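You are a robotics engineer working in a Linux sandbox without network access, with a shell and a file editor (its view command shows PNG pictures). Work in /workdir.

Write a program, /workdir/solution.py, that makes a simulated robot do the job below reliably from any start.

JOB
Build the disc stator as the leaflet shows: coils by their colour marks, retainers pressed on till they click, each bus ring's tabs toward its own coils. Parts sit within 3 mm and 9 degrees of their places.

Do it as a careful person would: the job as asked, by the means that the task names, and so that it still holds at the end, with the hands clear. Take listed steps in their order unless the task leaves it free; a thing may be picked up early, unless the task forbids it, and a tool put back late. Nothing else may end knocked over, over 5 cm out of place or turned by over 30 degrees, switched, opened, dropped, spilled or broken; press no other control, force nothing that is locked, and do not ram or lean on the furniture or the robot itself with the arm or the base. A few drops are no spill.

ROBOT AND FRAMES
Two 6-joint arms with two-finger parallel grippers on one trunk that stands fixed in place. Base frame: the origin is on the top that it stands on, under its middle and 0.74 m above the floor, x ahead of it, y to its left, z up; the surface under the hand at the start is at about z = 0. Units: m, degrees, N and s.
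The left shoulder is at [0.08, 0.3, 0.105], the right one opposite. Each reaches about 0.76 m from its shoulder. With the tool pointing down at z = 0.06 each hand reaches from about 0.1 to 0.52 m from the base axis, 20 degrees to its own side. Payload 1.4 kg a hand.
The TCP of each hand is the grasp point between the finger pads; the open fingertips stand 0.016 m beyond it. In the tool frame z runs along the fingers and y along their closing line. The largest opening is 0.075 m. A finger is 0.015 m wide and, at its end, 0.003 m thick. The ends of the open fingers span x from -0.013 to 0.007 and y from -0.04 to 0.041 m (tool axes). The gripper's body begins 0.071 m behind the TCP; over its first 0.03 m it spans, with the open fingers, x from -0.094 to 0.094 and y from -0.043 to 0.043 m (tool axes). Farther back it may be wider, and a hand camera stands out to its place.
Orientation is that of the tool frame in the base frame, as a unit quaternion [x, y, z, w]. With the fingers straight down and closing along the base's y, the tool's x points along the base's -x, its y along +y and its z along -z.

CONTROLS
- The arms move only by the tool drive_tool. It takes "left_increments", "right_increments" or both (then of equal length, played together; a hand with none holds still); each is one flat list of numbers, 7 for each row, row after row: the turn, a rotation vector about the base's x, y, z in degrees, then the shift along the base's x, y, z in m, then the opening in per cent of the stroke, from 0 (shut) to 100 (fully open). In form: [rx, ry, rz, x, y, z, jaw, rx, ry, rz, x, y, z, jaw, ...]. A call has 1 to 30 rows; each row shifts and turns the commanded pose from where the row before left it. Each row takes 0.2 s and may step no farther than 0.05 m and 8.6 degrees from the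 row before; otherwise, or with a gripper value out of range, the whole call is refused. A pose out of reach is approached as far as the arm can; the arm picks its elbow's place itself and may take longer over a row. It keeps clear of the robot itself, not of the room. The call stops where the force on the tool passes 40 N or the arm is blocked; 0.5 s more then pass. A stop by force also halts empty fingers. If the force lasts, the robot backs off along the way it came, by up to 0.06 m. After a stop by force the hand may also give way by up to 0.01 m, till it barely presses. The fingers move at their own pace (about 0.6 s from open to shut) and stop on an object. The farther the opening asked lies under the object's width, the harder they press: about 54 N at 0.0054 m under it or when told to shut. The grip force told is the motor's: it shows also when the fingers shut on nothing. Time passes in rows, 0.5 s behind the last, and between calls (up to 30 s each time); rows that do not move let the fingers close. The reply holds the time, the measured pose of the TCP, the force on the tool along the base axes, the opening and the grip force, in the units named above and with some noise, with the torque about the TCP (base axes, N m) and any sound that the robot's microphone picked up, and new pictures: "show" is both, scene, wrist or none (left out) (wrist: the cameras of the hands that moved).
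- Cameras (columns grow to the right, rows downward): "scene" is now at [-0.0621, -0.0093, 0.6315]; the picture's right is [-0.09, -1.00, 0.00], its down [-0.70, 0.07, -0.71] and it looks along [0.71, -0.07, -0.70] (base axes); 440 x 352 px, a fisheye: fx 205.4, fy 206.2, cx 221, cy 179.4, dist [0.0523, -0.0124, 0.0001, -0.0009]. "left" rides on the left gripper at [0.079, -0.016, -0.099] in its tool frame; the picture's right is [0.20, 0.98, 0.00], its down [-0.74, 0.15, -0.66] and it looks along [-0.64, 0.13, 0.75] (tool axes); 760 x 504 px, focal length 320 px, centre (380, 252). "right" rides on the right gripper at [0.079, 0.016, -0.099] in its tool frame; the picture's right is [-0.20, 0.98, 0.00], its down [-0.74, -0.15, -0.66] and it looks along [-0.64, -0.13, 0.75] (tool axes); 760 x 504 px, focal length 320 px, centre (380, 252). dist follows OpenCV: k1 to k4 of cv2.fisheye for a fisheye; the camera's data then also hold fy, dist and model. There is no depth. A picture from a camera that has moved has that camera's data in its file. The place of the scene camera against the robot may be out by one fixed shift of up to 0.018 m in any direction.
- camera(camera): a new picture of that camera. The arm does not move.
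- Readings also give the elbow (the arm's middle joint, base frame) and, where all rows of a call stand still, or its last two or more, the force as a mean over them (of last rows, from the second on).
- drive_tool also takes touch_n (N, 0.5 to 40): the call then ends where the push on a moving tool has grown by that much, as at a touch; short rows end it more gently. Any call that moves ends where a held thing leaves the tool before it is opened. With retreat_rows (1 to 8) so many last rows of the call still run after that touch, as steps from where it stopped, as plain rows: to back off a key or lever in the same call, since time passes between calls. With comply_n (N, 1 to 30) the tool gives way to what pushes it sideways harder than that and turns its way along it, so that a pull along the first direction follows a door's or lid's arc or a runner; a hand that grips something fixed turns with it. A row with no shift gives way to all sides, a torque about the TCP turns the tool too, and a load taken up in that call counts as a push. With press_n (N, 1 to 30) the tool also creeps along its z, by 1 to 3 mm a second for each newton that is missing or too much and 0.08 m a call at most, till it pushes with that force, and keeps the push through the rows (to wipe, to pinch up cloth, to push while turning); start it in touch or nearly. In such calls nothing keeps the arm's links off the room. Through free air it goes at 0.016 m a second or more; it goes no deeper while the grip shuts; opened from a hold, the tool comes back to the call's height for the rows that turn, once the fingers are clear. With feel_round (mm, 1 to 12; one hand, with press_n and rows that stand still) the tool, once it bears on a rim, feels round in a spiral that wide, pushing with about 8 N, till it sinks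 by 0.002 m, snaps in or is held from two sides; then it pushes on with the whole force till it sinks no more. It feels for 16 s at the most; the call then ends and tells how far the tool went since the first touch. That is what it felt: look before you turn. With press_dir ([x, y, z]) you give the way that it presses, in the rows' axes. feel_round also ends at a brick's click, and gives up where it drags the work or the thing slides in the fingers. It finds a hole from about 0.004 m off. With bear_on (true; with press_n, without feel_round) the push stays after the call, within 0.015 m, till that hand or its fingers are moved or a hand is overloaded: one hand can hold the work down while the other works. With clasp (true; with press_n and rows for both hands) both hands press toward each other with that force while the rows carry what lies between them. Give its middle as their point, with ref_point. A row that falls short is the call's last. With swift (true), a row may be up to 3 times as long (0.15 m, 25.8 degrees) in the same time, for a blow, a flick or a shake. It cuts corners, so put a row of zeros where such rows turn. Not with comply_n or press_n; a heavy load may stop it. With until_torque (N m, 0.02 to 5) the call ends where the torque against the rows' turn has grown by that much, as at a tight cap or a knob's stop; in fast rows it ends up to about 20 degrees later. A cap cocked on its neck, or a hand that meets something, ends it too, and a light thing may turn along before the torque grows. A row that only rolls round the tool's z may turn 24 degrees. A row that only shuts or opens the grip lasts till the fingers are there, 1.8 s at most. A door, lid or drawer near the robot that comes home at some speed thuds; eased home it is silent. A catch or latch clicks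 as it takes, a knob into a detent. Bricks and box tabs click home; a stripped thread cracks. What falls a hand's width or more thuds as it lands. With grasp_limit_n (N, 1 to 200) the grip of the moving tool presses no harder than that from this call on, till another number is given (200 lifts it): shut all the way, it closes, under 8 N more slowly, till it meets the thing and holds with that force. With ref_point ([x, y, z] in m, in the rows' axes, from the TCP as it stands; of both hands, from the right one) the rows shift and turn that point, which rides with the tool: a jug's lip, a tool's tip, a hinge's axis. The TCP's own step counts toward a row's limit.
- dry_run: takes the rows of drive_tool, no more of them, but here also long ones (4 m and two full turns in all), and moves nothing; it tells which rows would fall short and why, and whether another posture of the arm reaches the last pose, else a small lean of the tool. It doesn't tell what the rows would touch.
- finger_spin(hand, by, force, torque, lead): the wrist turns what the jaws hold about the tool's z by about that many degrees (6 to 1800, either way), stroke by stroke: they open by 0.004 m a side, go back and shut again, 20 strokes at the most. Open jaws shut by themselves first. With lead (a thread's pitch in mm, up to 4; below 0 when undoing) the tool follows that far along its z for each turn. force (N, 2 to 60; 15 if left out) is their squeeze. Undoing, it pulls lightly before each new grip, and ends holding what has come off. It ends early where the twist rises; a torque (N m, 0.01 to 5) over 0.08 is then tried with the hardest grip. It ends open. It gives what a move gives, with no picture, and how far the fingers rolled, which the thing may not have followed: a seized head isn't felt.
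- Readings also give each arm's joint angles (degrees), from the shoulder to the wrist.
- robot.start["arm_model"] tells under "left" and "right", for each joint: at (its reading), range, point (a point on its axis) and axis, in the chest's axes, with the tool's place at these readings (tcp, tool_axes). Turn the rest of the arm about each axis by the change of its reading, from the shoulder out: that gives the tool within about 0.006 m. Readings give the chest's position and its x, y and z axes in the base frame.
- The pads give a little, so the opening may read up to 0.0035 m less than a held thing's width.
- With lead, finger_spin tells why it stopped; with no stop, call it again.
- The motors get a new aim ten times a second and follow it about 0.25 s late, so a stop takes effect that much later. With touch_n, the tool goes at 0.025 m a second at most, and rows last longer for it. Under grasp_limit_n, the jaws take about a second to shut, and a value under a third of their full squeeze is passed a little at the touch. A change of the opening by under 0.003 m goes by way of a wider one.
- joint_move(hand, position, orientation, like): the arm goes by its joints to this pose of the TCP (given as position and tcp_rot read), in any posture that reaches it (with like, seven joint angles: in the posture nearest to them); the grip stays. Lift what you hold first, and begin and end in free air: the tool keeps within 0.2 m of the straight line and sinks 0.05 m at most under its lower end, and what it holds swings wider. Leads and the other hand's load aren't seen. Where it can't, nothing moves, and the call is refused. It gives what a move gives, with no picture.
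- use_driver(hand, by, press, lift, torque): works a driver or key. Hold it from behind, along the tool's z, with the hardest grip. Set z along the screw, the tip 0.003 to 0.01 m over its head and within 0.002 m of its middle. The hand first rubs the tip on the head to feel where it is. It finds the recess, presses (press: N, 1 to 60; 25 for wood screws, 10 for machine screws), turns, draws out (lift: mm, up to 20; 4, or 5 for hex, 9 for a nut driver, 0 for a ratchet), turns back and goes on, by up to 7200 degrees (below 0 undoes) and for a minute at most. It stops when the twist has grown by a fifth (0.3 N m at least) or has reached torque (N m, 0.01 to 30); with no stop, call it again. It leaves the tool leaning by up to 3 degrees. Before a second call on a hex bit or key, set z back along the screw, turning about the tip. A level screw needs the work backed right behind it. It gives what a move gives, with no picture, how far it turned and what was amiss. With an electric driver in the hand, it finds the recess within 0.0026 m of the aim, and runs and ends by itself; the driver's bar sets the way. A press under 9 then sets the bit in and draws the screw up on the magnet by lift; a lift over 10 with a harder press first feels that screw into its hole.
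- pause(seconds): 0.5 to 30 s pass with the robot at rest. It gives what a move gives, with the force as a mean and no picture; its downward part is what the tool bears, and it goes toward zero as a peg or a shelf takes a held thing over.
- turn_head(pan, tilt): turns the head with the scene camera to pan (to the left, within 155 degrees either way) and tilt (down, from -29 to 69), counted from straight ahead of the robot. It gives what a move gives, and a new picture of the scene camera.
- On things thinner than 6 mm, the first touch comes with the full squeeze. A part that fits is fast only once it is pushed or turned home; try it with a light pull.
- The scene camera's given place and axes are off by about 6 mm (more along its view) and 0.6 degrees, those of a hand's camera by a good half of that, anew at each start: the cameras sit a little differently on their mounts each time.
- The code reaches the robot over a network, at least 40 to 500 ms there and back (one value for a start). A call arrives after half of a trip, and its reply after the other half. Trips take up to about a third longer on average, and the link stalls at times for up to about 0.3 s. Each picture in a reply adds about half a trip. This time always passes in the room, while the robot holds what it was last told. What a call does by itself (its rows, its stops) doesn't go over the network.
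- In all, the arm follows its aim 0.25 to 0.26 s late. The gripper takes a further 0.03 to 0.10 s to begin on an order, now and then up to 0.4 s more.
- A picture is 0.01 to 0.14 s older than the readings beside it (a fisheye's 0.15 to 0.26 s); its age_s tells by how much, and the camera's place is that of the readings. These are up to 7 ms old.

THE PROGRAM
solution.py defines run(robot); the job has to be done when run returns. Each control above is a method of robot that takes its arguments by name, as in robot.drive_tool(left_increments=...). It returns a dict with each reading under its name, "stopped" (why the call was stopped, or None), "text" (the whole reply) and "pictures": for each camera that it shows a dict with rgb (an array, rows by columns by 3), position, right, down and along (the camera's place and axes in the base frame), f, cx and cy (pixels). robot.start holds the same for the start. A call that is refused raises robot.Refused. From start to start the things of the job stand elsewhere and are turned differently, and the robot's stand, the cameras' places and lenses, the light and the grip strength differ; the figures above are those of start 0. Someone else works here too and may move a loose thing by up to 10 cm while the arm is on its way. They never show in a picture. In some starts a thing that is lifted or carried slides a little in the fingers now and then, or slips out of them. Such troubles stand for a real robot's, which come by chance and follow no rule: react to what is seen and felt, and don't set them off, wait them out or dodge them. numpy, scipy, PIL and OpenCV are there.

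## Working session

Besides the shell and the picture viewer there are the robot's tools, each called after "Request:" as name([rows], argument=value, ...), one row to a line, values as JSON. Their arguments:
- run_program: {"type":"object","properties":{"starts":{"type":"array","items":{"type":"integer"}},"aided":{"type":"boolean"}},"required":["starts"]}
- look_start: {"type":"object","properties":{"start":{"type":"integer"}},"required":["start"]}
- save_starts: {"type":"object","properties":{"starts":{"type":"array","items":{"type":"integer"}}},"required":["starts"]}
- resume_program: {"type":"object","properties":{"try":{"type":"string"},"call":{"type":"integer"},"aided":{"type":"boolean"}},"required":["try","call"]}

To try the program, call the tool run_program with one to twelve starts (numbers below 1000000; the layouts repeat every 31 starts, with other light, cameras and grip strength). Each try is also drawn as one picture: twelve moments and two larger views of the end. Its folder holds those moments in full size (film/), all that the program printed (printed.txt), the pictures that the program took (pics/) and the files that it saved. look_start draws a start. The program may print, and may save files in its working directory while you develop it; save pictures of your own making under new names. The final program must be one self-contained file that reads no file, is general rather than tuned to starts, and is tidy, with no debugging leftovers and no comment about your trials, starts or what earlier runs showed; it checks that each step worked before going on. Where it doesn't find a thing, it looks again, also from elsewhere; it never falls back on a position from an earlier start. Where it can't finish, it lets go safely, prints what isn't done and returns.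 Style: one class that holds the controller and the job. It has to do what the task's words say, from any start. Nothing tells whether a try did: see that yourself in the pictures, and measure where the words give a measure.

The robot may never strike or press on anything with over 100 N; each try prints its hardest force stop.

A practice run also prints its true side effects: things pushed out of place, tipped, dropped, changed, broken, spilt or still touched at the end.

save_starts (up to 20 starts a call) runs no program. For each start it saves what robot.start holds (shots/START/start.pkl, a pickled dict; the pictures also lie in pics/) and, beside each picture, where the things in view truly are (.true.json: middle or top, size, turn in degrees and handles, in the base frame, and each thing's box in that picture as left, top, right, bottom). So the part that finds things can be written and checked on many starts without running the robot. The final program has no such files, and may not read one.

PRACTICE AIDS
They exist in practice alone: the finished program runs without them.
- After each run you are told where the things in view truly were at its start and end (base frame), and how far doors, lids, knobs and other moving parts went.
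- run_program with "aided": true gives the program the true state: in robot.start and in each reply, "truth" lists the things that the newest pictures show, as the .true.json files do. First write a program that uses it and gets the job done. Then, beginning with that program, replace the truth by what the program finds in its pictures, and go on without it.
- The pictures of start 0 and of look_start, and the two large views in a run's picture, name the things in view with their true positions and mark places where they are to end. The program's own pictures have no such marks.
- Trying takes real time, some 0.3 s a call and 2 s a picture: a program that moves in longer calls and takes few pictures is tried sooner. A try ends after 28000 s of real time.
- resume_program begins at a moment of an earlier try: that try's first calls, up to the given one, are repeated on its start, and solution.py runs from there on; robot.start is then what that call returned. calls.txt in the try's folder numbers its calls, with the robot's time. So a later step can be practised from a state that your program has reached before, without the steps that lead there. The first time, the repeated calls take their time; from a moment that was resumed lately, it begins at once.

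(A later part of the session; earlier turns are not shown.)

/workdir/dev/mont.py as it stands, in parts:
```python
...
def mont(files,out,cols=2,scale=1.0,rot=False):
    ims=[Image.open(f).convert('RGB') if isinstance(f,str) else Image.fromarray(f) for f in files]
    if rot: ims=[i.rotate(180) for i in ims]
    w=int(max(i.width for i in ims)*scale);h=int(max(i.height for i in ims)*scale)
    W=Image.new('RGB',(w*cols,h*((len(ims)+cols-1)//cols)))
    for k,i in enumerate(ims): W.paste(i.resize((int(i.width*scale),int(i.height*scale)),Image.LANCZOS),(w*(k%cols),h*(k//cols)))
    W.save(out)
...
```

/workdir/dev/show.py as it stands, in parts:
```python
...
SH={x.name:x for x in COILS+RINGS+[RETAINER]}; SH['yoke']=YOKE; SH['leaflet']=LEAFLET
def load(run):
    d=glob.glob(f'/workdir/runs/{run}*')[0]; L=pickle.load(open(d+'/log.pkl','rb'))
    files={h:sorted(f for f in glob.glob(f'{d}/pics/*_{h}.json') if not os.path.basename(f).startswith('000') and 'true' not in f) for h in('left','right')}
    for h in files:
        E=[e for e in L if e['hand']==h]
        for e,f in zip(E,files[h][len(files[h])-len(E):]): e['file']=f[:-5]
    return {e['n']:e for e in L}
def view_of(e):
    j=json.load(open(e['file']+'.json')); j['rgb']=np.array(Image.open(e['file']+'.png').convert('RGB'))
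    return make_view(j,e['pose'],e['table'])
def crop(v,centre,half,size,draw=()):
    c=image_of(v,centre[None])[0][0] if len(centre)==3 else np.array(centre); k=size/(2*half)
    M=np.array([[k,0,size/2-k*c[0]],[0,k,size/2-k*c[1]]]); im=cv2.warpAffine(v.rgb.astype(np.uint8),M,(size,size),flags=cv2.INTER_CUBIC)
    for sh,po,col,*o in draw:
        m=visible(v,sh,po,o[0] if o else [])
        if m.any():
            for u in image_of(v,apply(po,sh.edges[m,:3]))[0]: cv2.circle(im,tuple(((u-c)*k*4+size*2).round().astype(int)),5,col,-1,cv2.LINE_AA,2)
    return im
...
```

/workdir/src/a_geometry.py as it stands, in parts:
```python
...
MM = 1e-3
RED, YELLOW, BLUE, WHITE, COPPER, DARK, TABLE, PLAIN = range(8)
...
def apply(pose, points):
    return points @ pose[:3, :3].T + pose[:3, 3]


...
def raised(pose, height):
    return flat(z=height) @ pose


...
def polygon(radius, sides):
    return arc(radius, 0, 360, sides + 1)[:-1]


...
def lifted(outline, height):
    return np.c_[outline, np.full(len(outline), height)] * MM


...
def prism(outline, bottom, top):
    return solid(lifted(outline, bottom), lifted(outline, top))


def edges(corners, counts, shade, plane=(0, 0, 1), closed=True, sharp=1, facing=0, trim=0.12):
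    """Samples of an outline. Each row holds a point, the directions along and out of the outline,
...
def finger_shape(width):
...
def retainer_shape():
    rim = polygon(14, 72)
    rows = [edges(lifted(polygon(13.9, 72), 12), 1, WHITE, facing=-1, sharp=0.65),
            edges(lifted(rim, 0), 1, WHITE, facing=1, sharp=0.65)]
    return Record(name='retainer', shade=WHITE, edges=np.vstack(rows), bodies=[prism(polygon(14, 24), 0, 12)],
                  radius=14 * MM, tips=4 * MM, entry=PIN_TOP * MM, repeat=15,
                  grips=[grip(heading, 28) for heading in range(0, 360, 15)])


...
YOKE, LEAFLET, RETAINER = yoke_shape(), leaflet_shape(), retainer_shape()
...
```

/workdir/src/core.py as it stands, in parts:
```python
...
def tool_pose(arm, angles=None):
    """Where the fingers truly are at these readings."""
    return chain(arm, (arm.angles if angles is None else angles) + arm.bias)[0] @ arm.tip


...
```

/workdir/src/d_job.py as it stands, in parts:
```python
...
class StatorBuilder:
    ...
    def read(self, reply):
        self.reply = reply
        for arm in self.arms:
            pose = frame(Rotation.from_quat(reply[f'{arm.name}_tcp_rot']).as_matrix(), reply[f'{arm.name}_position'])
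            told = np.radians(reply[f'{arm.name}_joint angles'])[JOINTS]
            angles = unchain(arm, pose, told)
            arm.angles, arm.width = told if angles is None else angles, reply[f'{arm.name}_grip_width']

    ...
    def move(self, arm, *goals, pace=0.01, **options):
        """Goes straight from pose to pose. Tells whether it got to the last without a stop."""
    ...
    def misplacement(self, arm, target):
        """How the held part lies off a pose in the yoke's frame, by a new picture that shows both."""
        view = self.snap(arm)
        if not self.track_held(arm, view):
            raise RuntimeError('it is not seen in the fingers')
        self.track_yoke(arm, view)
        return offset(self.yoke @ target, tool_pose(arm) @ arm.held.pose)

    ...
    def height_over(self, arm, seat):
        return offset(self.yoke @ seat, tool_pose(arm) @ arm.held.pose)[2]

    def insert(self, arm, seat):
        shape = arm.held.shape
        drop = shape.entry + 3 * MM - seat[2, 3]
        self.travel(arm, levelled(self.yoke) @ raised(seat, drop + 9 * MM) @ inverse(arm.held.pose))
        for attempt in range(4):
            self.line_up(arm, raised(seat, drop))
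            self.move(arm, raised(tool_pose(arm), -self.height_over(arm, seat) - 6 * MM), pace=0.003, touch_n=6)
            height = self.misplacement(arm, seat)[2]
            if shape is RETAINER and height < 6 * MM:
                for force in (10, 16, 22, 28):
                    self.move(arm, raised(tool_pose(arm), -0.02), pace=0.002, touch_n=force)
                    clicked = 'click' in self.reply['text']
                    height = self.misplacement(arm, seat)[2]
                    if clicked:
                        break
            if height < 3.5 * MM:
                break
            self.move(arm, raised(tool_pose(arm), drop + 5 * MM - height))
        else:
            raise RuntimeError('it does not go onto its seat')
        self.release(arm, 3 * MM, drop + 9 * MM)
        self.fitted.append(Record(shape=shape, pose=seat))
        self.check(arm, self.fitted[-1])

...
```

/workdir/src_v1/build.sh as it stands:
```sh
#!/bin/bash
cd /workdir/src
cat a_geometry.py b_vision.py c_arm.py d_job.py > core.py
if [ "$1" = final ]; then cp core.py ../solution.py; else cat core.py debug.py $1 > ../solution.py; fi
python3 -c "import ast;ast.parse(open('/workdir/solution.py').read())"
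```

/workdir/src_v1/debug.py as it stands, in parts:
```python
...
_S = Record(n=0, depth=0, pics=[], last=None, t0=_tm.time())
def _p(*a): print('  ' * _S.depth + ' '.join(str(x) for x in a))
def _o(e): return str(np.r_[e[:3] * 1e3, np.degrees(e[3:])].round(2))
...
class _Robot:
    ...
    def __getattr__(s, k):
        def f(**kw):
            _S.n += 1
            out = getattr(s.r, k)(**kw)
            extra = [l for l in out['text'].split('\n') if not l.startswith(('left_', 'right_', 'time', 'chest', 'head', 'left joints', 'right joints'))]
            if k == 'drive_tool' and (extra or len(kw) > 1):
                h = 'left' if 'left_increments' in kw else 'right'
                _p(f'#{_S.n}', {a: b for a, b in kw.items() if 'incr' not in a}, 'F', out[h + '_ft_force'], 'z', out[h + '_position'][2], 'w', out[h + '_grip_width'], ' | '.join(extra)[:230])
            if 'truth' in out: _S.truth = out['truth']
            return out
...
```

View /workdir/view/a.png

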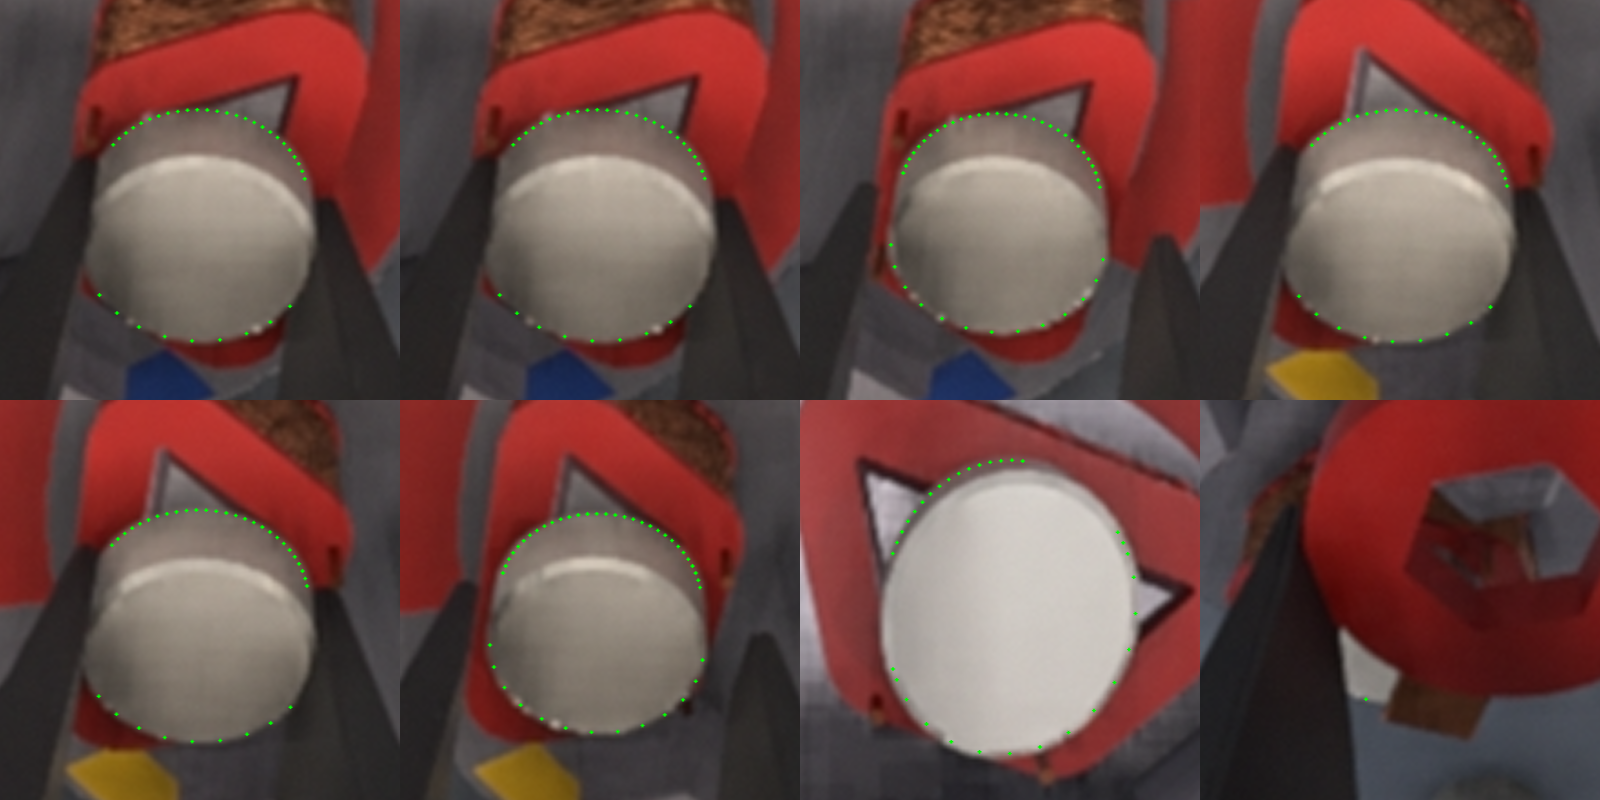

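```bash
cd /workdir/src; python3 - <<'EOF'
p='a_geometry.py'; s=open(p).read()
s=s.replace('''    rim = polygon(14, 72)
    rows = [edges(lifted(polygon(13.9, 72), 12), 1, WHITE, facing=-1, sharp=0.65),
            edges(lifted(rim, 0), 1, WHITE, facing=1, sharp=0.65)]
    return Record(name='retainer', shade=WHITE, edges=np.vstack(rows), bodies=[prism(polygon(14, 24), 0, 12)],''','''    rim = polygon(13.82, 72)
    rows = [edges(lifted(rim, 11.8), 1, WHITE, facing=-1, sharp=0.65),
            edges(lifted(rim, 0.15), 1, WHITE, facing=1, sharp=0.65)]
    return Record(name='retainer', shade=WHITE, edges=np.vstack(rows), bodies=[prism(polygon(13.9, 24), 0.1, 11.9)],''')
open(p,'w').write(s)
p='d_job.py'; s=open(p).read()
a=s.index("            self.move(arm, raised(tool_pose(arm), -self.height_over(arm, seat) - 6 * MM)"); b=s.index("            self.move(arm, raised(tool_pose(arm), drop + 5 * MM - height))")
s=s[:a]+'''            self.move(arm, raised(tool_pose(arm), -self.height_over(arm, seat) - 8 * MM), pace=0.003, touch_n=6)
            snapped = 'snap' in self.reply['text']
            height = self.misplacement(arm, seat)[2]
            for force in (12, 20):
                if shape is RETAINER and not snapped and height < 4.5 * MM:
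                    self.move(arm, raised(tool_pose(arm), -0.02), pace=0.002, touch_n=force)
                    snapped = 'snap' in self.reply['text']
            if snapped if shape is RETAINER else height < 4 * MM:
                break
'''+s[b:]
open(p,'w').write(s)
p='debug.py'; s=open(p).read()
s=s.replace("def _p(*a): print('  ' * _S.depth + ' '.join(str(x) for x in a))","_F = open('dbg.txt', 'w'); _print = print\ndef _p(*a): _print('  ' * _S.depth + ' '.join(str(x) for x in a), file=_F, flush=True)\ndef print(*a):\n    _p(*a)\n    if not a[0].startswith('Fitted'): _print(f'#{_S.n}', *a)")
s=s.replace("' | '.join(extra)[:230])","' | '.join(extra).replace('the force on the tool changed by as much as was asked; the commanded pose now lies on the row\\'s line, as far along as the tool got', 'TOUCH')[:230], [x for x in out if 'heard' in x or 'sound' in x])")
open(p,'w').write(s)
EOF
./build.sh
```

```text
(no output)
```

Request:
run_program(starts=[1,2,4,8,9,12,13,14])

```text
start 1: the program ran to its end; ended at 541 s after 301 calls; force stops 0; side effects: none; picture: runs/015_start1/film.png
truly, at the start (base frame, m): red coil middle [0.224, 0.243, 0.016], turned 8.0 degrees; yellow coil middle [0.302, 0.325, 0.016], turned 178.0 degrees; blue coil middle [0.373, 0.343, 0.016], turned 87.0 degrees; blue coil middle [0.403, 0.248, 0.016], turned -39.0 degrees; red coil middle [0.558, 0.39, 0.016], turned -25.0 degrees; yellow coil middle [0.414, 0.439, 0.016], turned -110.0 degrees; red bus ring middle [0.429, -0.221, 0.004], turned 72.0 degrees; yellow bus ring middle [0.295, -0.336, 0.004], turned 30.0 degrees; blue bus ring middle [0.221, -0.226, 0.004], turned -7.0 degrees; coil retainer middle [0.196, -0.064, 0.006], turned -165.0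 degrees; coil retainer middle [0.255, -0.094, 0.006], turned -76.0 degrees; coil retainer middle [0.366, -0.053, 0.006], turned 152.0 degrees; coil retainer middle [0.437, -0.066, 0.006], turned 166.0 degrees; coil retainer middle [0.33, -0.124, 0.006], turned 126.0 degrees; coil retainer middle [0.487, -0.064, 0.006], turned -92.0 degrees; stator yoke middle [0.32, 0.08, 0.034], turned -90.0 degrees
truly, at the end (base frame, m): red coil middle [0.321, 0.029, 0.026], turned -90.0 degrees; yellow coil middle [0.276, 0.105, 0.026], turned 150.0 degrees; blue coil middle [0.365, 0.105, 0.026], turned 30.0 degrees; blue coil middle [0.277, 0.054, 0.026], turned -150.0 degrees; red coil middle [0.321, 0.131, 0.026], turned 90.0 degrees; yellow coil middle [0.365, 0.054, 0.026], turned -30.0 degrees; red bus ring middle [0.429, -0.221, 0.004], turned 72.0 degrees; yellow bus ring middle [0.295, -0.336, 0.004], turned 30.0 degrees; blue bus ring middle [0.221, -0.226, 0.004], turned -7.0 degrees; coil retainer middle [0.276, 0.106, 0.04], turned 70.0 degrees; coil retainer middle [0.32, 0.131, 0.04], turned -98.0 degrees; coil retainer middle [0.326, 0.406, 0.006], turned 148.0 degrees; coil retainer middle [0.437, -0.066, 0.006], turned 166.0 degrees; coil retainer middle [0.32, 0.029, 0.04], turned 126.0 degrees; coil retainer middle [0.487, -0.064, 0.006], turned -92.0 degrees; stator yoke middle [0.32, 0.08, 0.034], turned -90.0 degrees
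#145 Trying the blue coil again: it is no longer where it stood.
#263 Trying the retainer again: the yoke is not where it was.
#280 Trying the retainer again: the yoke is not where it was.
#298 Trying the retainer again: the yoke is not where it was.
#299 Stopped: it slipped out of the fingers.
#301 Not fitted: 3 x retainer, 1 x red bus ring, 1 x yellow bus ring, 1 x blue bus ring
#301 cpu 36 real 653

start 2: the program ran to its end; ended at 212 s after 126 calls; force stops 0; side effects: none; picture: runs/015_start2/film.png
truly, at the start (base frame, m): red coil middle [0.209, 0.225, 0.016], turned 170.0 degrees; yellow coil middle [0.176, 0.377, 0.016], turned 111.0 degrees; blue coil middle [0.446, 0.257, 0.016], turned -175.0 degrees; red coil middle [0.37, 0.395, 0.016], turned 55.0 degrees; yellow coil middle [0.42, 0.476, 0.016], turned 112.0 degrees; red bus ring middle [0.368, -0.269, 0.004], turned 150.0 degrees; yellow bus ring middle [0.286, -0.351, 0.004], turned 84.0 degrees; blue bus ring middle [0.13, -0.204, 0.004], turned 60.0 degrees; coil retainer middle [0.199, -0.105, 0.006], turned -12.0 degrees; coil retainer middle [0.19, -0.02, 0.006], turned 30.0 degrees; coil retainer middle [0.313, -0.062, 0.006], turned 171.0 degrees; coil retainer middle [0.224, -0.232, 0.006], turned -108.0 degrees; coil retainer middle [0.32, -0.119, 0.006], turned -33.0 degrees; coil retainer middle [0.375, -0.187, 0.006], turned 155.0 degrees; stator yoke middle [0.32, 0.08, 0.034], turned -90.0 degrees; leaflet middle [0.634, 0.094, 0.133], turned -83.0 degrees
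truly, at the end (base frame, m): red coil middle [0.321, 0.131, 0.026], turned 90.0 degrees; yellow coil middle [0.176, 0.377, 0.016], turned 111.0 degrees; blue coil middle [0.209, 0.486, 0.016], turned -139.0 degrees; blue coil middle [0.446, 0.257, 0.016], turned -175.0 degrees; red coil middle [0.307, 0.448, 0.017], turned -92.0 degrees; yellow coil middle [0.42, 0.476, 0.016], turned 112.0 degrees; red bus ring middle [0.368, -0.269, 0.004], turned 150.0 degrees; yellow bus ring middle [0.286, -0.351, 0.004], turned 84.0 degrees; blue bus ring middle [0.13, -0.204, 0.004], turned 60.0 degrees; coil retainer middle [0.199, -0.105, 0.006], turned -12.0 degrees; coil retainer middle [0.19, -0.02, 0.006], turned 30.0 degrees; coil retainer middle [0.313, -0.062, 0.006], turned 171.0 degrees; coil retainer middle [0.224, -0.232, 0.006], turned -108.0 degrees; coil retainer middle [0.32, -0.119, 0.006], turned -33.0 degrees; coil retainer middle [0.375, -0.187, 0.006], turned 155.0 degrees; stator yoke middle [0.32, 0.08, 0.034], turned -90.0 degrees
#123 Trying the red coil again: it slipped out of the fingers.
#124 Stopped: the arm was held up on its way.
#126 Not fitted: 1 x red coil, 2 x yellow coil, 2 x blue coil, 6 x retainer, 1 x red bus ring, 1 x yellow bus ring, 1 x blue bus ring
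#126 cpu 25 real 225

start 4: the program ran to its end; ended at 815 s after 529 calls; force stops 0; side effects: none; picture: runs/015_start4/film.png
truly, at the start (base frame, m): red coil middle [0.312, 0.271, 0.016], turned -98.0 degrees; yellow coil middle [0.326, 0.358, 0.016], turned 45.0 degrees; blue coil middle [0.183, 0.565, 0.016], turned -128.0 degrees; blue coil middle [0.465, 0.27, 0.016], turned 9.0 degrees; red coil middle [0.445, 0.437, 0.016], turned -65.0 degrees; yellow coil middle [0.526, 0.404, 0.016], turned -103.0 degrees; red bus ring middle [0.356, -0.221, 0.004], turned 133.0 degrees; yellow bus ring middle [0.34, -0.345, 0.004], turned -22.0 degrees; blue bus ring middle [0.24, -0.258, 0.004], turned 145.0 degrees; coil retainer middle [0.151, 0.086, 0.006], turned -115.0 degrees; coil retainer middle [0.168, -0.072, 0.006], turned 144.0 degrees; coil retainer middle [0.402, -0.126, 0.006], turned -139.0 degrees; coil retainer middle [0.349, -0.144, 0.006], turned -175.0 degrees; coil retainer middle [0.469, 0.027, 0.006], turned -106.0 degrees; coil retainer middle [0.491, -0.172, 0.006], turned -170.0 degrees; stator yoke middle [0.32, 0.08, 0.034], turned -90.0 degrees
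truly, at the end (base frame, m): red coil middle [0.321, 0.029, 0.026], turned -91.0 degrees; yellow coil middle [0.277, 0.106, 0.026], turned 150.0 degrees; blue coil middle [0.276, 0.054, 0.026], turned -150.0 degrees; blue coil middle [0.364, 0.105, 0.026], turned 30.0 degrees; red coil middle [0.321, 0.131, 0.026], turned 90.0 degrees; yellow coil middle [0.364, 0.055, 0.026], turned -30.0 degrees; red bus ring middle [0.32, 0.08, 0.041], turned -90.0 degrees; yellow bus ring middle [0.32, 0.08, 0.049], turned 151.0 degrees; blue bus ring middle [0.32, 0.08, 0.057], turned -150.0 degrees; coil retainer middle [0.32, 0.131, 0.04], turned 156.0 degrees; coil retainer middle [0.364, 0.105, 0.04], turned 9.0 degrees; coil retainer middle [0.276, 0.054, 0.04], turned -157.0 degrees; coil retainer middle [0.32, 0.029, 0.04], turned -172.0 degrees; coil retainer middle [0.364, 0.054, 0.04], turned 53.0 degrees; coil retainer middle [0.276, 0.105, 0.04], turned -121.0 degrees; stator yoke middle [0.32, 0.08, 0.034], turned -90.0 degrees
#157 Trying the blue coil again: it is no longer where it stood.
#159 Trying the blue coil again: it is no longer where it stood.
#334 Trying the retainer again: it does not go onto its seat.
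#529 The stator is built.
#529 cpu 35 real 962

start 8: the program ran to its end; ended at 777 s after 462 calls; force stops 0; side effects: none; picture: runs/015_start8/film.png
truly, at the start (base frame, m): red coil middle [0.237, 0.219, 0.016], turned -15.0 degrees; yellow coil middle [0.304, 0.252, 0.016], turned -5.0 degrees; blue coil middle [0.215, 0.296, 0.016], turned 176.0 degrees; blue coil middle [0.42, 0.231, 0.016], turned 135.0 degrees; red coil middle [0.38, 0.371, 0.016], turned -167.0 degrees; yellow coil middle [0.48, 0.507, 0.016], turned -162.0 degrees; red bus ring middle [0.463, -0.217, 0.004], turned 112.0 degrees; yellow bus ring middle [0.371, -0.386, 0.004], turned 10.0 degrees; blue bus ring middle [0.25, -0.25, 0.004], turned 49.0 degrees; coil retainer middle [0.254, -0.088, 0.006], turned 159.0 degrees; coil retainer middle [0.222, -0.151, 0.006], turned -87.0 degrees; coil retainer middle [0.311, -0.052, 0.006], turned -61.0 degrees; coil retainer middle [0.309, -0.175, 0.006], turned -161.0 degrees; coil retainer middle [0.464, 0.087, 0.006], turned -96.0 degrees; coil retainer middle [0.444, -0.062, 0.006], turned -110.0 degrees; stator yoke middle [0.32, 0.08, 0.034], turned -90.0 degrees
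truly, at the end (base frame, m): red coil middle [0.321, 0.029, 0.026], turned -90.0 degrees; yellow coil middle [0.276, 0.104, 0.026], turned 150.0 degrees; blue coil middle [0.277, 0.054, 0.026], turned -150.0 degrees; blue coil middle [0.364, 0.105, 0.026], turned 30.0 degrees; red coil middle [0.321, 0.131, 0.026], turned 90.0 degrees; yellow coil middle [0.365, 0.055, 0.026], turned -30.0 degrees; red bus ring middle [0.32, 0.08, 0.041], turned 90.0 degrees; yellow bus ring middle [0.32, 0.08, 0.049], turned -30.0 degrees; blue bus ring middle [0.32, 0.08, 0.057], turned -150.0 degrees; coil retainer middle [0.32, 0.131, 0.04], turned 54.0 degrees; coil retainer middle [0.32, 0.029, 0.04], turned -172.0 degrees; coil retainer middle [0.276, 0.054, 0.04], turned -50.0 degrees; coil retainer middle [0.364, 0.054, 0.04], turned -82.0 degrees; coil retainer middle [0.276, 0.105, 0.042], turned -169.0 degrees; coil retainer middle [0.364, 0.105, 0.04], turned 91.0 degrees; stator yoke middle [0.32, 0.08, 0.034], turned -90.0 degrees
#274 Trying the retainer again: the yoke is not where it was.
#309 Trying the retainer again: the way is out of reach.
#462 The stator is built.
#462 cpu 50 real 1001

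start 9: the program ran to its end; ended at 1037 s after 560 calls; force stops 0; side effects: none; picture: runs/015_start9/film.png
truly, at the start (base frame, m): red coil middle [0.286, 0.25, 0.016], turned 31.0 degrees; yellow coil middle [0.185, 0.368, 0.016], turned -7.0 degrees; blue coil middle [0.317, 0.385, 0.016], turned 39.0 degrees; blue coil middle [0.418, 0.262, 0.016], turned 161.0 degrees; red coil middle [0.396, 0.349, 0.016], turned 45.0 degrees; yellow coil middle [0.388, 0.427, 0.016], turned -11.0 degrees; red bus ring middle [0.477, -0.233, 0.004], turned 154.0 degrees; yellow bus ring middle [0.175, -0.307, 0.004], turned -136.0 degrees; blue bus ring middle [0.278, -0.228, 0.004], turned -170.0 degrees; coil retainer middle [0.229, -0.053, 0.006], turned 141.0 degrees; coil retainer middle [0.117, -0.076, 0.006], turned -40.0 degrees; coil retainer middle [0.382, -0.099, 0.006], turned -178.0 degrees; coil retainer middle [0.324, -0.133, 0.006], turned 175.0 degrees; coil retainer middle [0.432, -0.069, 0.006], turned 81.0 degrees; coil retainer middle [0.428, -0.125, 0.006], turned -179.0 degrees; stator yoke middle [0.32, 0.08, 0.034], turned -90.0 degrees
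truly, at the end (base frame, m): red coil middle [0.32, 0.131, 0.026], turned 90.0 degrees; yellow coil middle [0.276, 0.105, 0.026], turned 150.0 degrees; blue coil middle [0.276, 0.054, 0.026], turned -151.0 degrees; blue coil middle [0.364, 0.105, 0.026], turned 30.0 degrees; red coil middle [0.321, 0.029, 0.026], turned -90.0 degrees; yellow coil middle [0.364, 0.055, 0.026], turned -30.0 degrees; red bus ring middle [0.32, 0.08, 0.041], turned 90.0 degrees; yellow bus ring middle [0.32, 0.08, 0.049], turned 150.0 degrees; blue bus ring middle [0.32, 0.08, 0.057], turned 30.0 degrees; coil retainer middle [0.364, 0.106, 0.04], turned 7.0 degrees; coil retainer middle [0.276, 0.055, 0.04], turned -113.0 degrees; coil retainer middle [0.276, 0.106, 0.04], turned 133.0 degrees; coil retainer middle [0.32, 0.131, 0.04], turned -19.0 degrees; coil retainer middle [0.32, 0.029, 0.04], turned 74.0 degrees; coil retainer middle [0.364, 0.055, 0.04], turned 155.0 degrees; stator yoke middle [0.32, 0.08, 0.034], turned -90.0 degrees
#52 Trying the red coil again: it is no longer where it stood.
#80 Trying the red coil again: it slipped out of the fingers.
#93 Trying the red coil again: it slipped out of the fingers.
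#277 Trying the retainer again: it is no longer where it stood.
#297 Trying the retainer again: it is no longer where it stood.
#300 Trying the retainer again: it is no longer where it stood.
#331 Trying the retainer again: it is no longer where it stood.
#336 Trying the retainer again: it is no longer where it stood.
#341 Trying the retainer again: it is no longer where it stood.
#348 Trying the retainer again: it is no longer where it stood.
#353 Trying the retainer again: it is no longer where it stood.
#378 Trying the retainer again: it is no longer where it stood.
#396 Trying the retainer again: it is no longer where it stood.
#515 Trying the blue bus ring again: it is no longer where it stood.
#560 The stator is built.
#560 cpu 70 real 1131

start 12: the program ran to its end; ended at 930 s after 489 calls; force stops 0; side effects: none; picture: runs/015_start12/film.png
truly, at the start (base frame, m): red coil middle [0.154, 0.195, 0.016], turned 20.0 degrees; yellow coil middle [0.342, 0.285, 0.016], turned 85.0 degrees; blue coil middle [0.334, 0.519, 0.016], turned -140.0 degrees; blue coil middle [0.449, 0.322, 0.016], turned 0.0 degrees; red coil middle [0.385, 0.414, 0.016], turned 145.0 degrees; yellow coil middle [0.446, 0.502, 0.016], turned 6.0 degrees; red bus ring middle [0.616, -0.147, 0.004], turned 116.0 degrees; yellow bus ring middle [0.436, -0.247, 0.004], turned -173.0 degrees; blue bus ring middle [0.245, -0.223, 0.004], turned -18.0 degrees; coil retainer middle [0.169, 0.066, 0.006], turned 67.0 degrees; coil retainer middle [0.264, -0.147, 0.006], turned -153.0 degrees; coil retainer middle [0.455, 0.108, 0.006], turned -43.0 degrees; coil retainer middle [0.299, -0.068, 0.006], turned 88.0 degrees; coil retainer middle [0.383,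 -0.033, 0.006], turned 49.0 degrees; coil retainer middle [0.438, -0.147, 0.006], turned 5.0 degrees; stator yoke middle [0.32, 0.13, 0.034], turned -90.0 degrees
truly, at the end (base frame, m): red coil middle [0.321, 0.079, 0.026], turned -91.0 degrees; yellow coil middle [0.276, 0.156, 0.026], turned 150.0 degrees; blue coil middle [0.277, 0.104, 0.026], turned -150.0 degrees; blue coil middle [0.364, 0.155, 0.026], turned 30.0 degrees; red coil middle [0.321, 0.181, 0.026], turned 91.0 degrees; yellow coil middle [0.365, 0.104, 0.026], turned -30.0 degrees; red bus ring middle [0.616, -0.147, 0.004], turned 116.0 degrees; yellow bus ring middle [0.436, -0.247, 0.004], turned -173.0 degrees; blue bus ring middle [0.245, -0.223, 0.004], turned -18.0 degrees; coil retainer middle [0.276, 0.155, 0.04], turned 121.0 degrees; coil retainer middle [0.288, 0.456, 0.006], turned 170.0 degrees; coil retainer middle [0.364, 0.155, 0.04], turned -79.0 degrees; coil retainer middle [0.32, 0.181, 0.04], turned -118.0 degrees; coil retainer middle [0.276, 0.104, 0.04], turned 46.0 degrees; coil retainer middle [0.364, 0.104, 0.04], turned 84.0 degrees; stator yoke middle [0.32, 0.13, 0.034], turned -90.0 degrees
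#288 Trying the retainer again: it is no longer where it stood.
#346 Trying the retainer again: it is no longer where it stood.
#358 Trying the retainer again: it is no longer where it stood.
#370 Trying the retainer again: it is no longer where it stood.
#379 Trying the retainer again: it is no longer where it stood.
#391 Trying the retainer again: it is no longer where it stood.
#400 Trying the retainer again: it is no longer where it stood.
#455 Trying the retainer again: it does not go onto its seat.
#480 Trying the retainer again: the yoke is not where it was.
#487 Stopped: a retainer could not be fitted.
#489 Not fitted: 1 x retainer, 1 x red bus ring, 1 x yellow bus ring, 1 x blue bus ring
#489 cpu 39 real 1065

start 13: the program ran to its end; ended at 329 s after 192 calls; force stops 0; side effects: none; picture: runs/015_start13/film.png
truly, at the start (base frame, m): red coil middle [0.359, 0.441, 0.016], turned 136.0 degrees; yellow coil middle [0.139, 0.447, 0.016], turned 30.0 degrees; blue coil middle [0.374, 0.669, 0.016], turned -99.0 degrees; blue coil middle [0.473, 0.46, 0.016], turned 151.0 degrees; red coil middle [0.303, 0.532, 0.016], turned 176.0 degrees; yellow coil middle [0.562, 0.652, 0.016], turned -89.0 degrees; red bus ring middle [0.424, -0.06, 0.004], turned -139.0 degrees; yellow bus ring middle [0.479, -0.194, 0.004], turned 42.0 degrees; blue bus ring middle [0.276, -0.047, 0.004], turned 117.0 degrees; coil retainer middle [0.256, 0.154, 0.006], turned -117.0 degrees; coil retainer middle [0.272, 0.082, 0.006], turned 143.0 degrees; coil retainer middle [0.362, 0.101, 0.006], turned -160.0 degrees; coil retainer middle [0.339, 0.051, 0.006], turned 79.0 degrees; coil retainer middle [0.425, 0.126, 0.006], turned -151.0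 degrees; coil retainer middle [0.443, 0.069, 0.006], turned -154.0 degrees; stator yoke middle [0.32, 0.28, 0.034], turned -90.0 degrees
truly, at the end (base frame, m): red coil middle [0.321, 0.331, 0.026], turned 90.0 degrees; yellow coil middle [0.365, 0.255, 0.026], turned -31.0 degrees; blue coil middle [0.473, 0.46, 0.016], turned 151.0 degrees; red coil middle [0.321, 0.229, 0.026], turned -90.0 degrees; yellow coil middle [0.562, 0.652, 0.016], turned -89.0 degrees; red bus ring middle [0.424, -0.06, 0.004], turned -139.0 degrees; yellow bus ring middle [0.479, -0.194, 0.004], turned 42.0 degrees; blue bus ring middle [0.276, -0.047, 0.004], turned 117.0 degrees; coil retainer middle [0.256, 0.154, 0.006], turned -117.0 degrees; coil retainer middle [0.272, 0.082, 0.006], turned 143.0 degrees; coil retainer middle [0.362, 0.101, 0.006], turned -160.0 degrees; coil retainer middle [0.339, 0.051, 0.006], turned 79.0 degrees; coil retainer middle [0.425, 0.126, 0.006], turned -151.0 degrees; coil retainer middle [0.443, 0.069, 0.006], turned -154.0 degrees; stator yoke middle [0.32, 0.28, 0.034], turned -90.0 degrees; leaflet middle [0.603, 0.157, 0.133], turned -97.0 degrees
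#190 Stopped: no yellow coil is found.
#192 Not fitted: 1 x yellow coil, 2 x blue coil, 6 x retainer, 1 x red bus ring, 1 x yellow bus ring, 1 x blue bus ring
#192 cpu 13 real 345

start 14: the program ran to its end; ended at 197 s after 103 calls; force stops 0; side effects: none; picture: runs/015_start14/film.png
truly, at the start (base frame, m): red coil middle [0.298, 0.229, 0.016], turned -46.0 degrees; yellow coil middle [0.522, 0.117, 0.016], turned -11.0 degrees; blue coil middle [0.188, 0.266, 0.016], turned 33.0 degrees; blue coil middle [0.442, 0.254, 0.016], turned 105.0 degrees; red coil middle [0.42, 0.315, 0.016], turned 79.0 degrees; yellow coil middle [0.33, 0.442, 0.016], turned -110.0 degrees; red bus ring middle [0.433, -0.249, 0.004], turned 158.0 degrees; yellow bus ring middle [0.442, -0.332, 0.004], turned 20.0 degrees; blue bus ring middle [0.337, -0.215, 0.004], turned -120.0 degrees; coil retainer middle [0.162, 0.006, 0.006], turned -64.0 degrees; coil retainer middle [0.262, -0.133, 0.006], turned 169.0 degrees; coil retainer middle [0.353, -0.047, 0.006], turned -15.0 degrees; coil retainer middle [0.408, -0.128, 0.006], turned 35.0 degrees; coil retainer middle [0.419, -0.066, 0.006], turned 59.0 degrees; coil retainer middle [0.483, -0.124, 0.006], turned -107.0 degrees; stator yoke middle [0.32, 0.08, 0.034], turned -90.0 degrees
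truly, at the end (base frame, m): red coil middle [0.357, 0.347, 0.022], turned -40.0 degrees; yellow coil middle [0.522, 0.117, 0.016], turned -11.0 degrees; blue coil middle [0.188, 0.266, 0.016], turned 33.0 degrees; blue coil middle [0.442, 0.254, 0.016], turned 105.0 degrees; red coil middle [0.321, 0.131, 0.026], turned 90.0 degrees; yellow coil middle [0.33, 0.442, 0.016], turned -110.0 degrees; red bus ring middle [0.433, -0.249, 0.004], turned 158.0 degrees; yellow bus ring middle [0.442, -0.332, 0.004], turned 20.0 degrees; blue bus ring middle [0.337, -0.215, 0.004], turned -120.0 degrees; coil retainer middle [0.162, 0.006, 0.006], turned -64.0 degrees; coil retainer middle [0.262, -0.133, 0.006], turned 169.0 degrees; coil retainer middle [0.353, -0.047, 0.006], turned -15.0 degrees; coil retainer middle [0.408, -0.128, 0.006], turned 35.0 degrees; coil retainer middle [0.419, -0.066, 0.006], turned 59.0 degrees; stator yoke middle [0.32, 0.08, 0.034], turned -90.0 degrees
#100 Trying the red coil again: it slipped out of the fingers.
#101 Stopped: the arm was held up on its way.
#103 Not fitted: 1 x red coil, 2 x yellow coil, 2 x blue coil, 6 x retainer, 1 x red bus ring, 1 x yellow bus ring, 1 x blue bus ring
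#103 cpu 23 real 199
```

```bash
cd /workdir/runs; for s in 2 9 14; do echo == $s; grep -B7 -A1 "slipped" 015_start$s/dbg.txt | cut -c1-190; done; echo == 1; tail -22 015_start1/dbg.txt | cut -c1-190; tail -8 015_start2/dbg.txt | cut -c1-250; tail -5 015_start14/dbg.txt | cut -c1-250
```

```text
== 2
#114 t=192.6 choose left red coil [319.3 400.5   0.6 111.1   0.2] pitch 0 w 0.033 cost 0.0 cpu 0.0
  #116 refind [319.7 400.8   0.6 110.9   0.1] tool [ 317.7  399.2   63.3 -159.1    0.1]
  #118 {'touch_n': 10} F [-1.6, -1.0, 0.0] z 0.0317 w 0.045  []
  #119 refind [320.3 400.1   0.2 110.8   0.4] tool [ 319.4  400.3   28.2 -159.1    0.3]
  #122 held [-0.11  0.21 -0.31  0.34 -0.11  0.33] 0.97 75 w 0.0325
#122 set down
  spot [320.  400.    0.  111.2   0. ] cpu 4.2
Trying the red coil again: it slipped out of the fingers.
survey
== 9
  #73 refind [395.7 353.9   0.6  45.2   0.3] tool [395.3 355.2  64.2 135.4   0.6]
  #75 {'touch_n': 10} F [0.8, -0.4, 0.8] z 0.0282 w 0.045  []
  #76 refind [395.5 354.    0.9  45.2   0.5] tool [395.9 354.5  28.7 135.1   0.1]
  #79 held [-0.11  0.    0.02  0.38 -0.08 -0.07] 0.99 75 w 0.0321
#79 set down
  spot [170.  40.   0. 113.   0.] cpu 0.1
  #80 {} F [-1.7, -0.1, 0.0] z 0.1134 w 0.0 stopped in row 8 (left hand): the held thing left the tool; the commanded pose is now the measured one []
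Trying the red coil again: it slipped out of the fingers.
survey
--
  #86 refind [396.5 350.1   1.   44.9   0.2] tool [396.7 350.6  62.7 135.5   0.1]
  #88 {'touch_n': 10} F [-0.7, 0.1, 0.2] z 0.0292 w 0.045  []
  #89 refind [396.3 350.    0.7  44.9   0.6] tool [396.3 351.4  29.7 134.8   0.3]
  #92 held [-0.13 -0.07  0.13  0.24 -0.21 -0.23] 0.99 75 w 0.0322
#92 set down
  spot [170.  40.   0. 113.   0.] cpu 0.1
  #93 {} F [-2.1, -0.3, -1.5] z 0.1136 w 0.0 stopped in row 8 (left hand): the held thing left the tool; the commanded pose is now the measured one []
Trying the red coil again: it slipped out of the fingers.
survey
== 14
#91 t=175.9 choose left red coil [350.4 311.1   1.1 -87.7   0.2] pitch 0 w 0.033 cost 0.0 cpu 0.1
  #93 refind [350.6 310.5   0.9 -88.1   0.3] tool [ 348.1  310.2   63.4 -177.7    0.5]
  #95 {'touch_n': 10} F [-0.9, 0.2, 0.3] z 0.0289 w 0.0451  []
  #96 refind [349.9 309.8   1.1 -88.1   0.3] tool [ 349.9  309.4   29.8 -178.3    0.4]
  #99 held [ 0.07 -0.13  0.11 -0.13  0.18 -0.02] 0.93 68 w 0.0323
#99 set down
  spot [350. 310.   0. -88.   0.] cpu 3.7
Trying the red coil again: it slipped out of the fingers.
survey
== 1
#278 insert left seat [-25.6  44.3  34.3 120.    0. ] held [ -1.4  -0.5  21.4 179.8   0.8]
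  #280 held [ 0.02  0.11 -0.08  0.04  0.17 -0.  ] 0.94 49 w 0.0267
Trying the retainer again: the yoke is not where it was.
#280 set down
  spot [290. 460.   0.  35.   0.] cpu 0.1
  #282 held [ 0.05 -0.15 -0.06  0.02  0.21 -0.  ] 1.00 52 w 0.0267
  #283 {'touch_n': 8} F [0.1, 0.3, 0.3] z 0.0305 w 0.0267  []
  #284 {'touch_n': 4} F [-0.9, -0.4, -0.5] z 0.0189 w 0.0267 stopped in row 10 (left hand): TOUCH []
#287 t=511.0 choose left retainer [289.2 460.5  -1.1  35.1   0.1] pitch 0 w 0.028 cost 0.0 cpu 0.1
  #289 refind [289.1 461.2  -1.5  35.1   0.1] tool [ 287.   460.2   62.9 -144.9    0.4]
  #291 {'touch_n': 10} F [0.5, -0.7, 0.3] z 0.0183 w 0.0396  []
  #292 refind [289.3 460.   -1.6  35.1   0.2] tool [ 287.9  459.5   19.1 -145.1    0.2]
  #295 held [ 0.12  0.28 -0.05 -0.02  0.22 -0.  ] 0.98 51 w 0.0268
#295 insert left seat [-25.6  44.3  34.3 120.    0. ] held [ -1.8  -0.4  20.5 179.7   0.3]
  #298 held [ 0.07  0.09 -0.25  0.01  0.25 -0.  ] 0.90 47 w 0.0268
Trying the retainer again: the yoke is not where it was.
#298 set down
  spot [290.  460.    0.   35.1   0. ] cpu 0.1
  #299 {} F [-1.4, -0.6, -0.5] z 0.1093 w 0.0 stopped in row 30 (left hand): the held thing left the tool; the commanded pose is now the measured one []
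Stopped: it slipped out of the fingers.
Not fitted: 3 x retainer, 1 x red bus ring, 1 x yellow bus ring, 1 x blue bus ring
cpu 36 real 653
#122 set down
  spot [320.  400.    0.  111.2   0. ] cpu 4.2
Trying the red coil again: it slipped out of the fingers.
survey
  #124 {} F [0.5, -0.1, 1.0] z 0.1035 w 0.0 stopped in row 2 (left hand): the held thing left the tool; the commanded pose is now the measured one []
Stopped: the arm was held up on its way.
Not fitted: 1 x red coil, 2 x yellow coil, 2 x blue coil, 6 x retainer, 1 x red bus ring, 1 x yellow bus ring, 1 x blue bus ring
cpu 25 real 225
survey
  #101 {} F [0.6, 0.2, 1.0] z 0.0989 w 0.0 stopped in row 1 (left hand): the held thing left the tool; the commanded pose is now the measured one []
Stopped: the arm was held up on its way.
Not fitted: 1 x red coil, 2 x yellow coil, 2 x blue coil, 6 x retainer, 1 x red bus ring, 1 x yellow bus ring, 1 x blue bus ring
cpu 23 real 199
```

```bash
cd /workdir/runs; grep -A16 "^leaflet" 015_start2/dbg.txt | head -18; grep "choose\|spot" 015_start2/dbg.txt | cut -c1-150; echo; grep -B3 "no longer" 015_start9/dbg.txt | cut -c1-150 | sed -n 5,32p; echo; sed -n '/#27[0-9] /,/#31[0-9] /p' 015_start8/dbg.txt | cut -c1-170 | grep -v "^ *#[0-9]* held\|refind" | tail -32
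```

```text
leaflet [559.3  79.9   0.    6.9   0. ] 
    red coil[396.4 395.2   1.1  53.7   0.1] 
    yellow coil[443.  476.   -0.2 111.8   0.3] 
    blue coil[ 233.8  489.1    1.1 -139.8    0.3] 
    yellow coil[200.4 379.8   1.8 110.8   0.5] 
    blue coil[ 465.6  258.1   -0.3 -175.7    0.5] 
    red coil[233.2 227.1   1.6 169.4   0.9] 
    red bus ring[ 364.  -282.6   -1.2  148.6    0.2] 
    retainer[ 203.1 -111.3   -0.8   -0.1    0.1] 
    retainer[ 322.6 -126.    -0.2   -3.9    0.1] 
    retainer[316.8 -72.9  -1.   -7.3   0.1] 
    blue bus ring[ 130.1 -209.     1.8   57.9    0.4] 
    retainer[ 224.1 -240.4   -0.6    0.9    0.2] 
    unknown thing[320.1 -11.9   0.    0.    0. ] 
    unknown thing[264.8  14.3   0.    0.    0. ] 
    yellow bus ring[ 279.7 -361.8    0.8   82.6    0.4] 
    retainer[ 372.2 -201.5   -0.3    4.3    0.4]
#43 t=79.4 choose left red coil [233.2 227.1   1.6 169.4   0.9] pitch 0 w 0.033 cost 0.0 cpu 0.0
#67 t=112.5 choose left red coil [396.4 395.2   1.1  53.7   0.1] pitch 0 w 0.033 cost 0.0 cpu 0.0
  spot [320.  400.    0.  110.9   0. ] cpu 4.2
#84 t=142.3 choose left red coil [318.9 400.    0.9 111.1   0.1] pitch 0 w 0.033 cost 0.0 cpu 0.0
  spot [320.  400.    0.  111.2   0. ] cpu 3.8
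#99 t=167.4 choose left red coil [318.2 400.3   0.6 111.    0.2] pitch 0 w 0.033 cost 0.0 cpu 0.0
  spot [320.  400.    0.  111.2   0. ] cpu 3.9
#114 t=192.6 choose left red coil [319.3 400.5   0.6 111.1   0.2] pitch 0 w 0.033 cost 0.0 cpu 0.0
  spot [320.  400.    0.  111.2   0. ] cpu 4.2

--
  #274 CHECK 0.84 [ 0.09  0.03 -0.56 -0.24  1.29  0.  ]
Fitted a retainer.
#274 t=485.0 choose right retainer [ 331.  -137.8    0.7    0.     0.3] pitch 0 w 0.028 cost 0.0 cpu 4.8
Trying the retainer again: it is no longer where it stood.
--
  #290 {'touch_n': 8} F [-0.9, 0.3, 0.7] z 0.0337 w 0.027  []
  #291 {'touch_n': 4} F [0.0, -0.2, 1.2] z 0.0248 w 0.027 stopped in row 8 (right hand): TOUCH []
#294 t=536.8 choose left retainer [140.   11.1   0.5  75.2   0.1] pitch 0 w 0.028 cost 0.0 cpu 6.3
Trying the retainer again: it is no longer where it stood.
#297 t=554.0 choose right retainer [ 392.4 -100.    -0.4   -6.9    0.2] pitch 0 w 0.028 cost 0.0 cpu 3.8
Trying the retainer again: it is no longer where it stood.
--
  #329 CHECK 0.84 [ 0.04 -0.18 -0.16  0.03  1.05  0.  ]
Fitted a retainer.
#329 t=615.9 choose right retainer [439.7 -69.6   0.9   1.8   0.5] pitch 0 w 0.028 cost 0.0 cpu 0.9
Trying the retainer again: it is no longer where it stood.
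#331 t=621.0 choose right retainer [421.4 -76.4  -0.3  -5.6   0.1] pitch 0 w 0.028 cost 0.0 cpu 0.9
  #333 refind [422.1 -76.5  -2.1  -5.6   0.1] tool [419.9 -74.6  58.7 173.9   0.5]
  #335 {'touch_n': 10} F [0.5, 0.2, 0.3] z 0.0291 w 0.0402  []
Trying the retainer again: it is no longer where it stood.
#336 t=631.0 choose right retainer [ 416.1 -133.9   -3.     3.8    0.3] pitch 0 w 0.028 cost 0.0 cpu 0.9
  #338 refind [ 415.5 -135.1   -2.3    5.2    0. ] tool [ 414.4 -136.1   60.1 -176.3    0.3]
  #340 {'touch_n': 10} F [-2.3, -1.2, 0.1] z 0.0253 w 0.0399  []
Trying the retainer again: it is no longer where it stood.
--
  #343 refind [422.  -77.3  -2.2  -4.6   0.1] tool [414.1 -80.2  58.4 177.4   0.7]
  #345 {'touch_n': 10} F [-0.4, -0.3, 0.0] z 0.0276 w 0.0399  []

     yoke [311.7  82.5  -0.1  91.7   0.1] 0.80 59 ERR [-1.94 -0.44  9.55 -0.01  0.17  0.34]
     yoke [311.8  82.8  -0.2  90.4   0.1] 1.00 71 ERR [-1.52  0.52  9.18 -0.24 -0.03  1.6 ]
Trying the retainer again: the yoke is not where it was.
#274 set down
  spot [290.  460.    0.  -10.3   0. ] cpu 0.1
  #277 {'touch_n': 8} F [-0.2, -0.7, 0.4] z 0.0277 w 0.0269  []
  #278 {'touch_n': 4} F [0.1, -1.0, 2.4] z 0.0178 w 0.0269 stopped in row 9 (left hand): TOUCH []
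#281 t=476.6 choose left retainer [288.6 462.1   0.7 -10.4   0.1] pitch 0 w 0.028 cost 0.0 cpu 0.1
  #285 {'touch_n': 10} F [-0.4, 0.5, 0.8] z 0.0197 w 0.0398  []
#289 insert left seat [-51.2   0.   34.3 180.    0. ] held [ -1.6  -0.4  21.1 179.8   0.1]
     yoke [312.9  82.1   1.1  90.2   0.2] 1.00 119 ERR [-0.78  0.15 19.47 -0.23  0.12  0.4 ]
     yoke [312.5  81.8   1.1  90.2   0.2] 1.00 87 ERR [-0.4  -0.44 10.22  0.02  0.07  0.02]
  #294 {'touch_n': 6} F [0.4, 1.9, -1.2] z 0.0533 w 0.0267 heard: snap | stopped in row 8 (left hand): TOUCH ['heard']
     yoke [312.2  82.1   1.1  90.3   0.2] 1.00 79 ERR [ 1.07 -0.01 -1.51  0.14 -0.05 -0.13]
     yoke [312.7  82.2   1.4  90.3   0.2] 0.99 91 
  #298 CHECK 1.00 [ 0.17 -0.02 -0.32 -0.16  0.76  0.  ]
Fitted a retainer.
#298 t=501.2 choose right retainer [ 307.4 -173.6    1.2   -3.8    0.1] pitch 0 w 0.028 cost 0.0 cpu 2.0
  #303 {'touch_n': 10} F [-0.4, 0.0, 0.4] z 0.0192 w 0.0399  []
#307 insert right seat [ -25.6  -44.3   34.3 -135.     0. ] held [ -1.8   0.4  21.6 179.9   0.7]
     yoke [313.8  83.8  -1.   91.2   0.3] 0.92 47 ERR [ 0.59 -2.68 22.9   0.51  0.24 -0.93]
Trying the retainer again: the way is out of reach.
#309 set down
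  spot [140.   10.    0.   75.6   0. ] cpu 0.3
```

```bash
cd /workdir; python3 - <<'EOF'
import sys; sys.path.insert(0,'/workdir/dev')
from show import *
out=[]
for run,n,half in (('015_start1',280,240),('015_start8',309,240),('015_start12',480,240),('015_start9',336,70),('015_start9',341,70),('015_start12',358,70)):
    L=load(run); e=L[n]; v=view_of(e); F=[(finger_shape(e['width']),e['tool'])]
    print(run,n,v.table,[(a,round(s,2),c) for a,_,_,s,c in e['log'] if a!='leaflet'])
    if e['held']: F.append((SH[e['held'][0]],e['tool']@e['held'][1]))
    F+=[(SH[a],e['yoke']@p) for a,p in e['fitted']]
    dr=[(SH[a],q,(0,255,0) if s>.65 else (255,0,255),F) for a,p,q,s,c in e['log'] if a in SH][:2]
    out.append(crop(v,apply(e['tool'],np.array([0,0,0.02])),half,520,dr))
mont(out,'/workdir/view/a.png',3)
EOF
```

```text
015_start1 280 [ 96.08 109.04 125.81] [('retainer', 0.88, 46), ('yoke', 1.0, 95)]
015_start8 309 [ 93.61  97.47 102.  ] [('retainer', 0.98, 50), ('yoke', 0.92, 47)]
015_start12 480 [ 96.08 109.04 125.81] [('retainer', 0.98, 52), ('yoke', 0, 0), ('yoke', 0.35, 18)]
015_start9 336 [80.47 85.25 91.31] [('red bus ring', 0.97, 138), ('retainer', 0.74, 50), ('retainer', 0.57, 39)]
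015_start9 341 [80.47 85.25 91.31] [('red bus ring', 0.99, 141), ('retainer', 0.65, 44), ('retainer', 0.53, 36), ('retainer', 0.91, 62)]
015_start12 358 [ 96.08 109.04 125.81] [('retainer', 0.52, 35), ('blue bus ring', 0.37, 49), ('blue coil', 0.19, 19), ('blue coil', 0.18, 19), ('blue bus ring', 0.36, 47), ('blue bus ring', 0.49, 63)]
```

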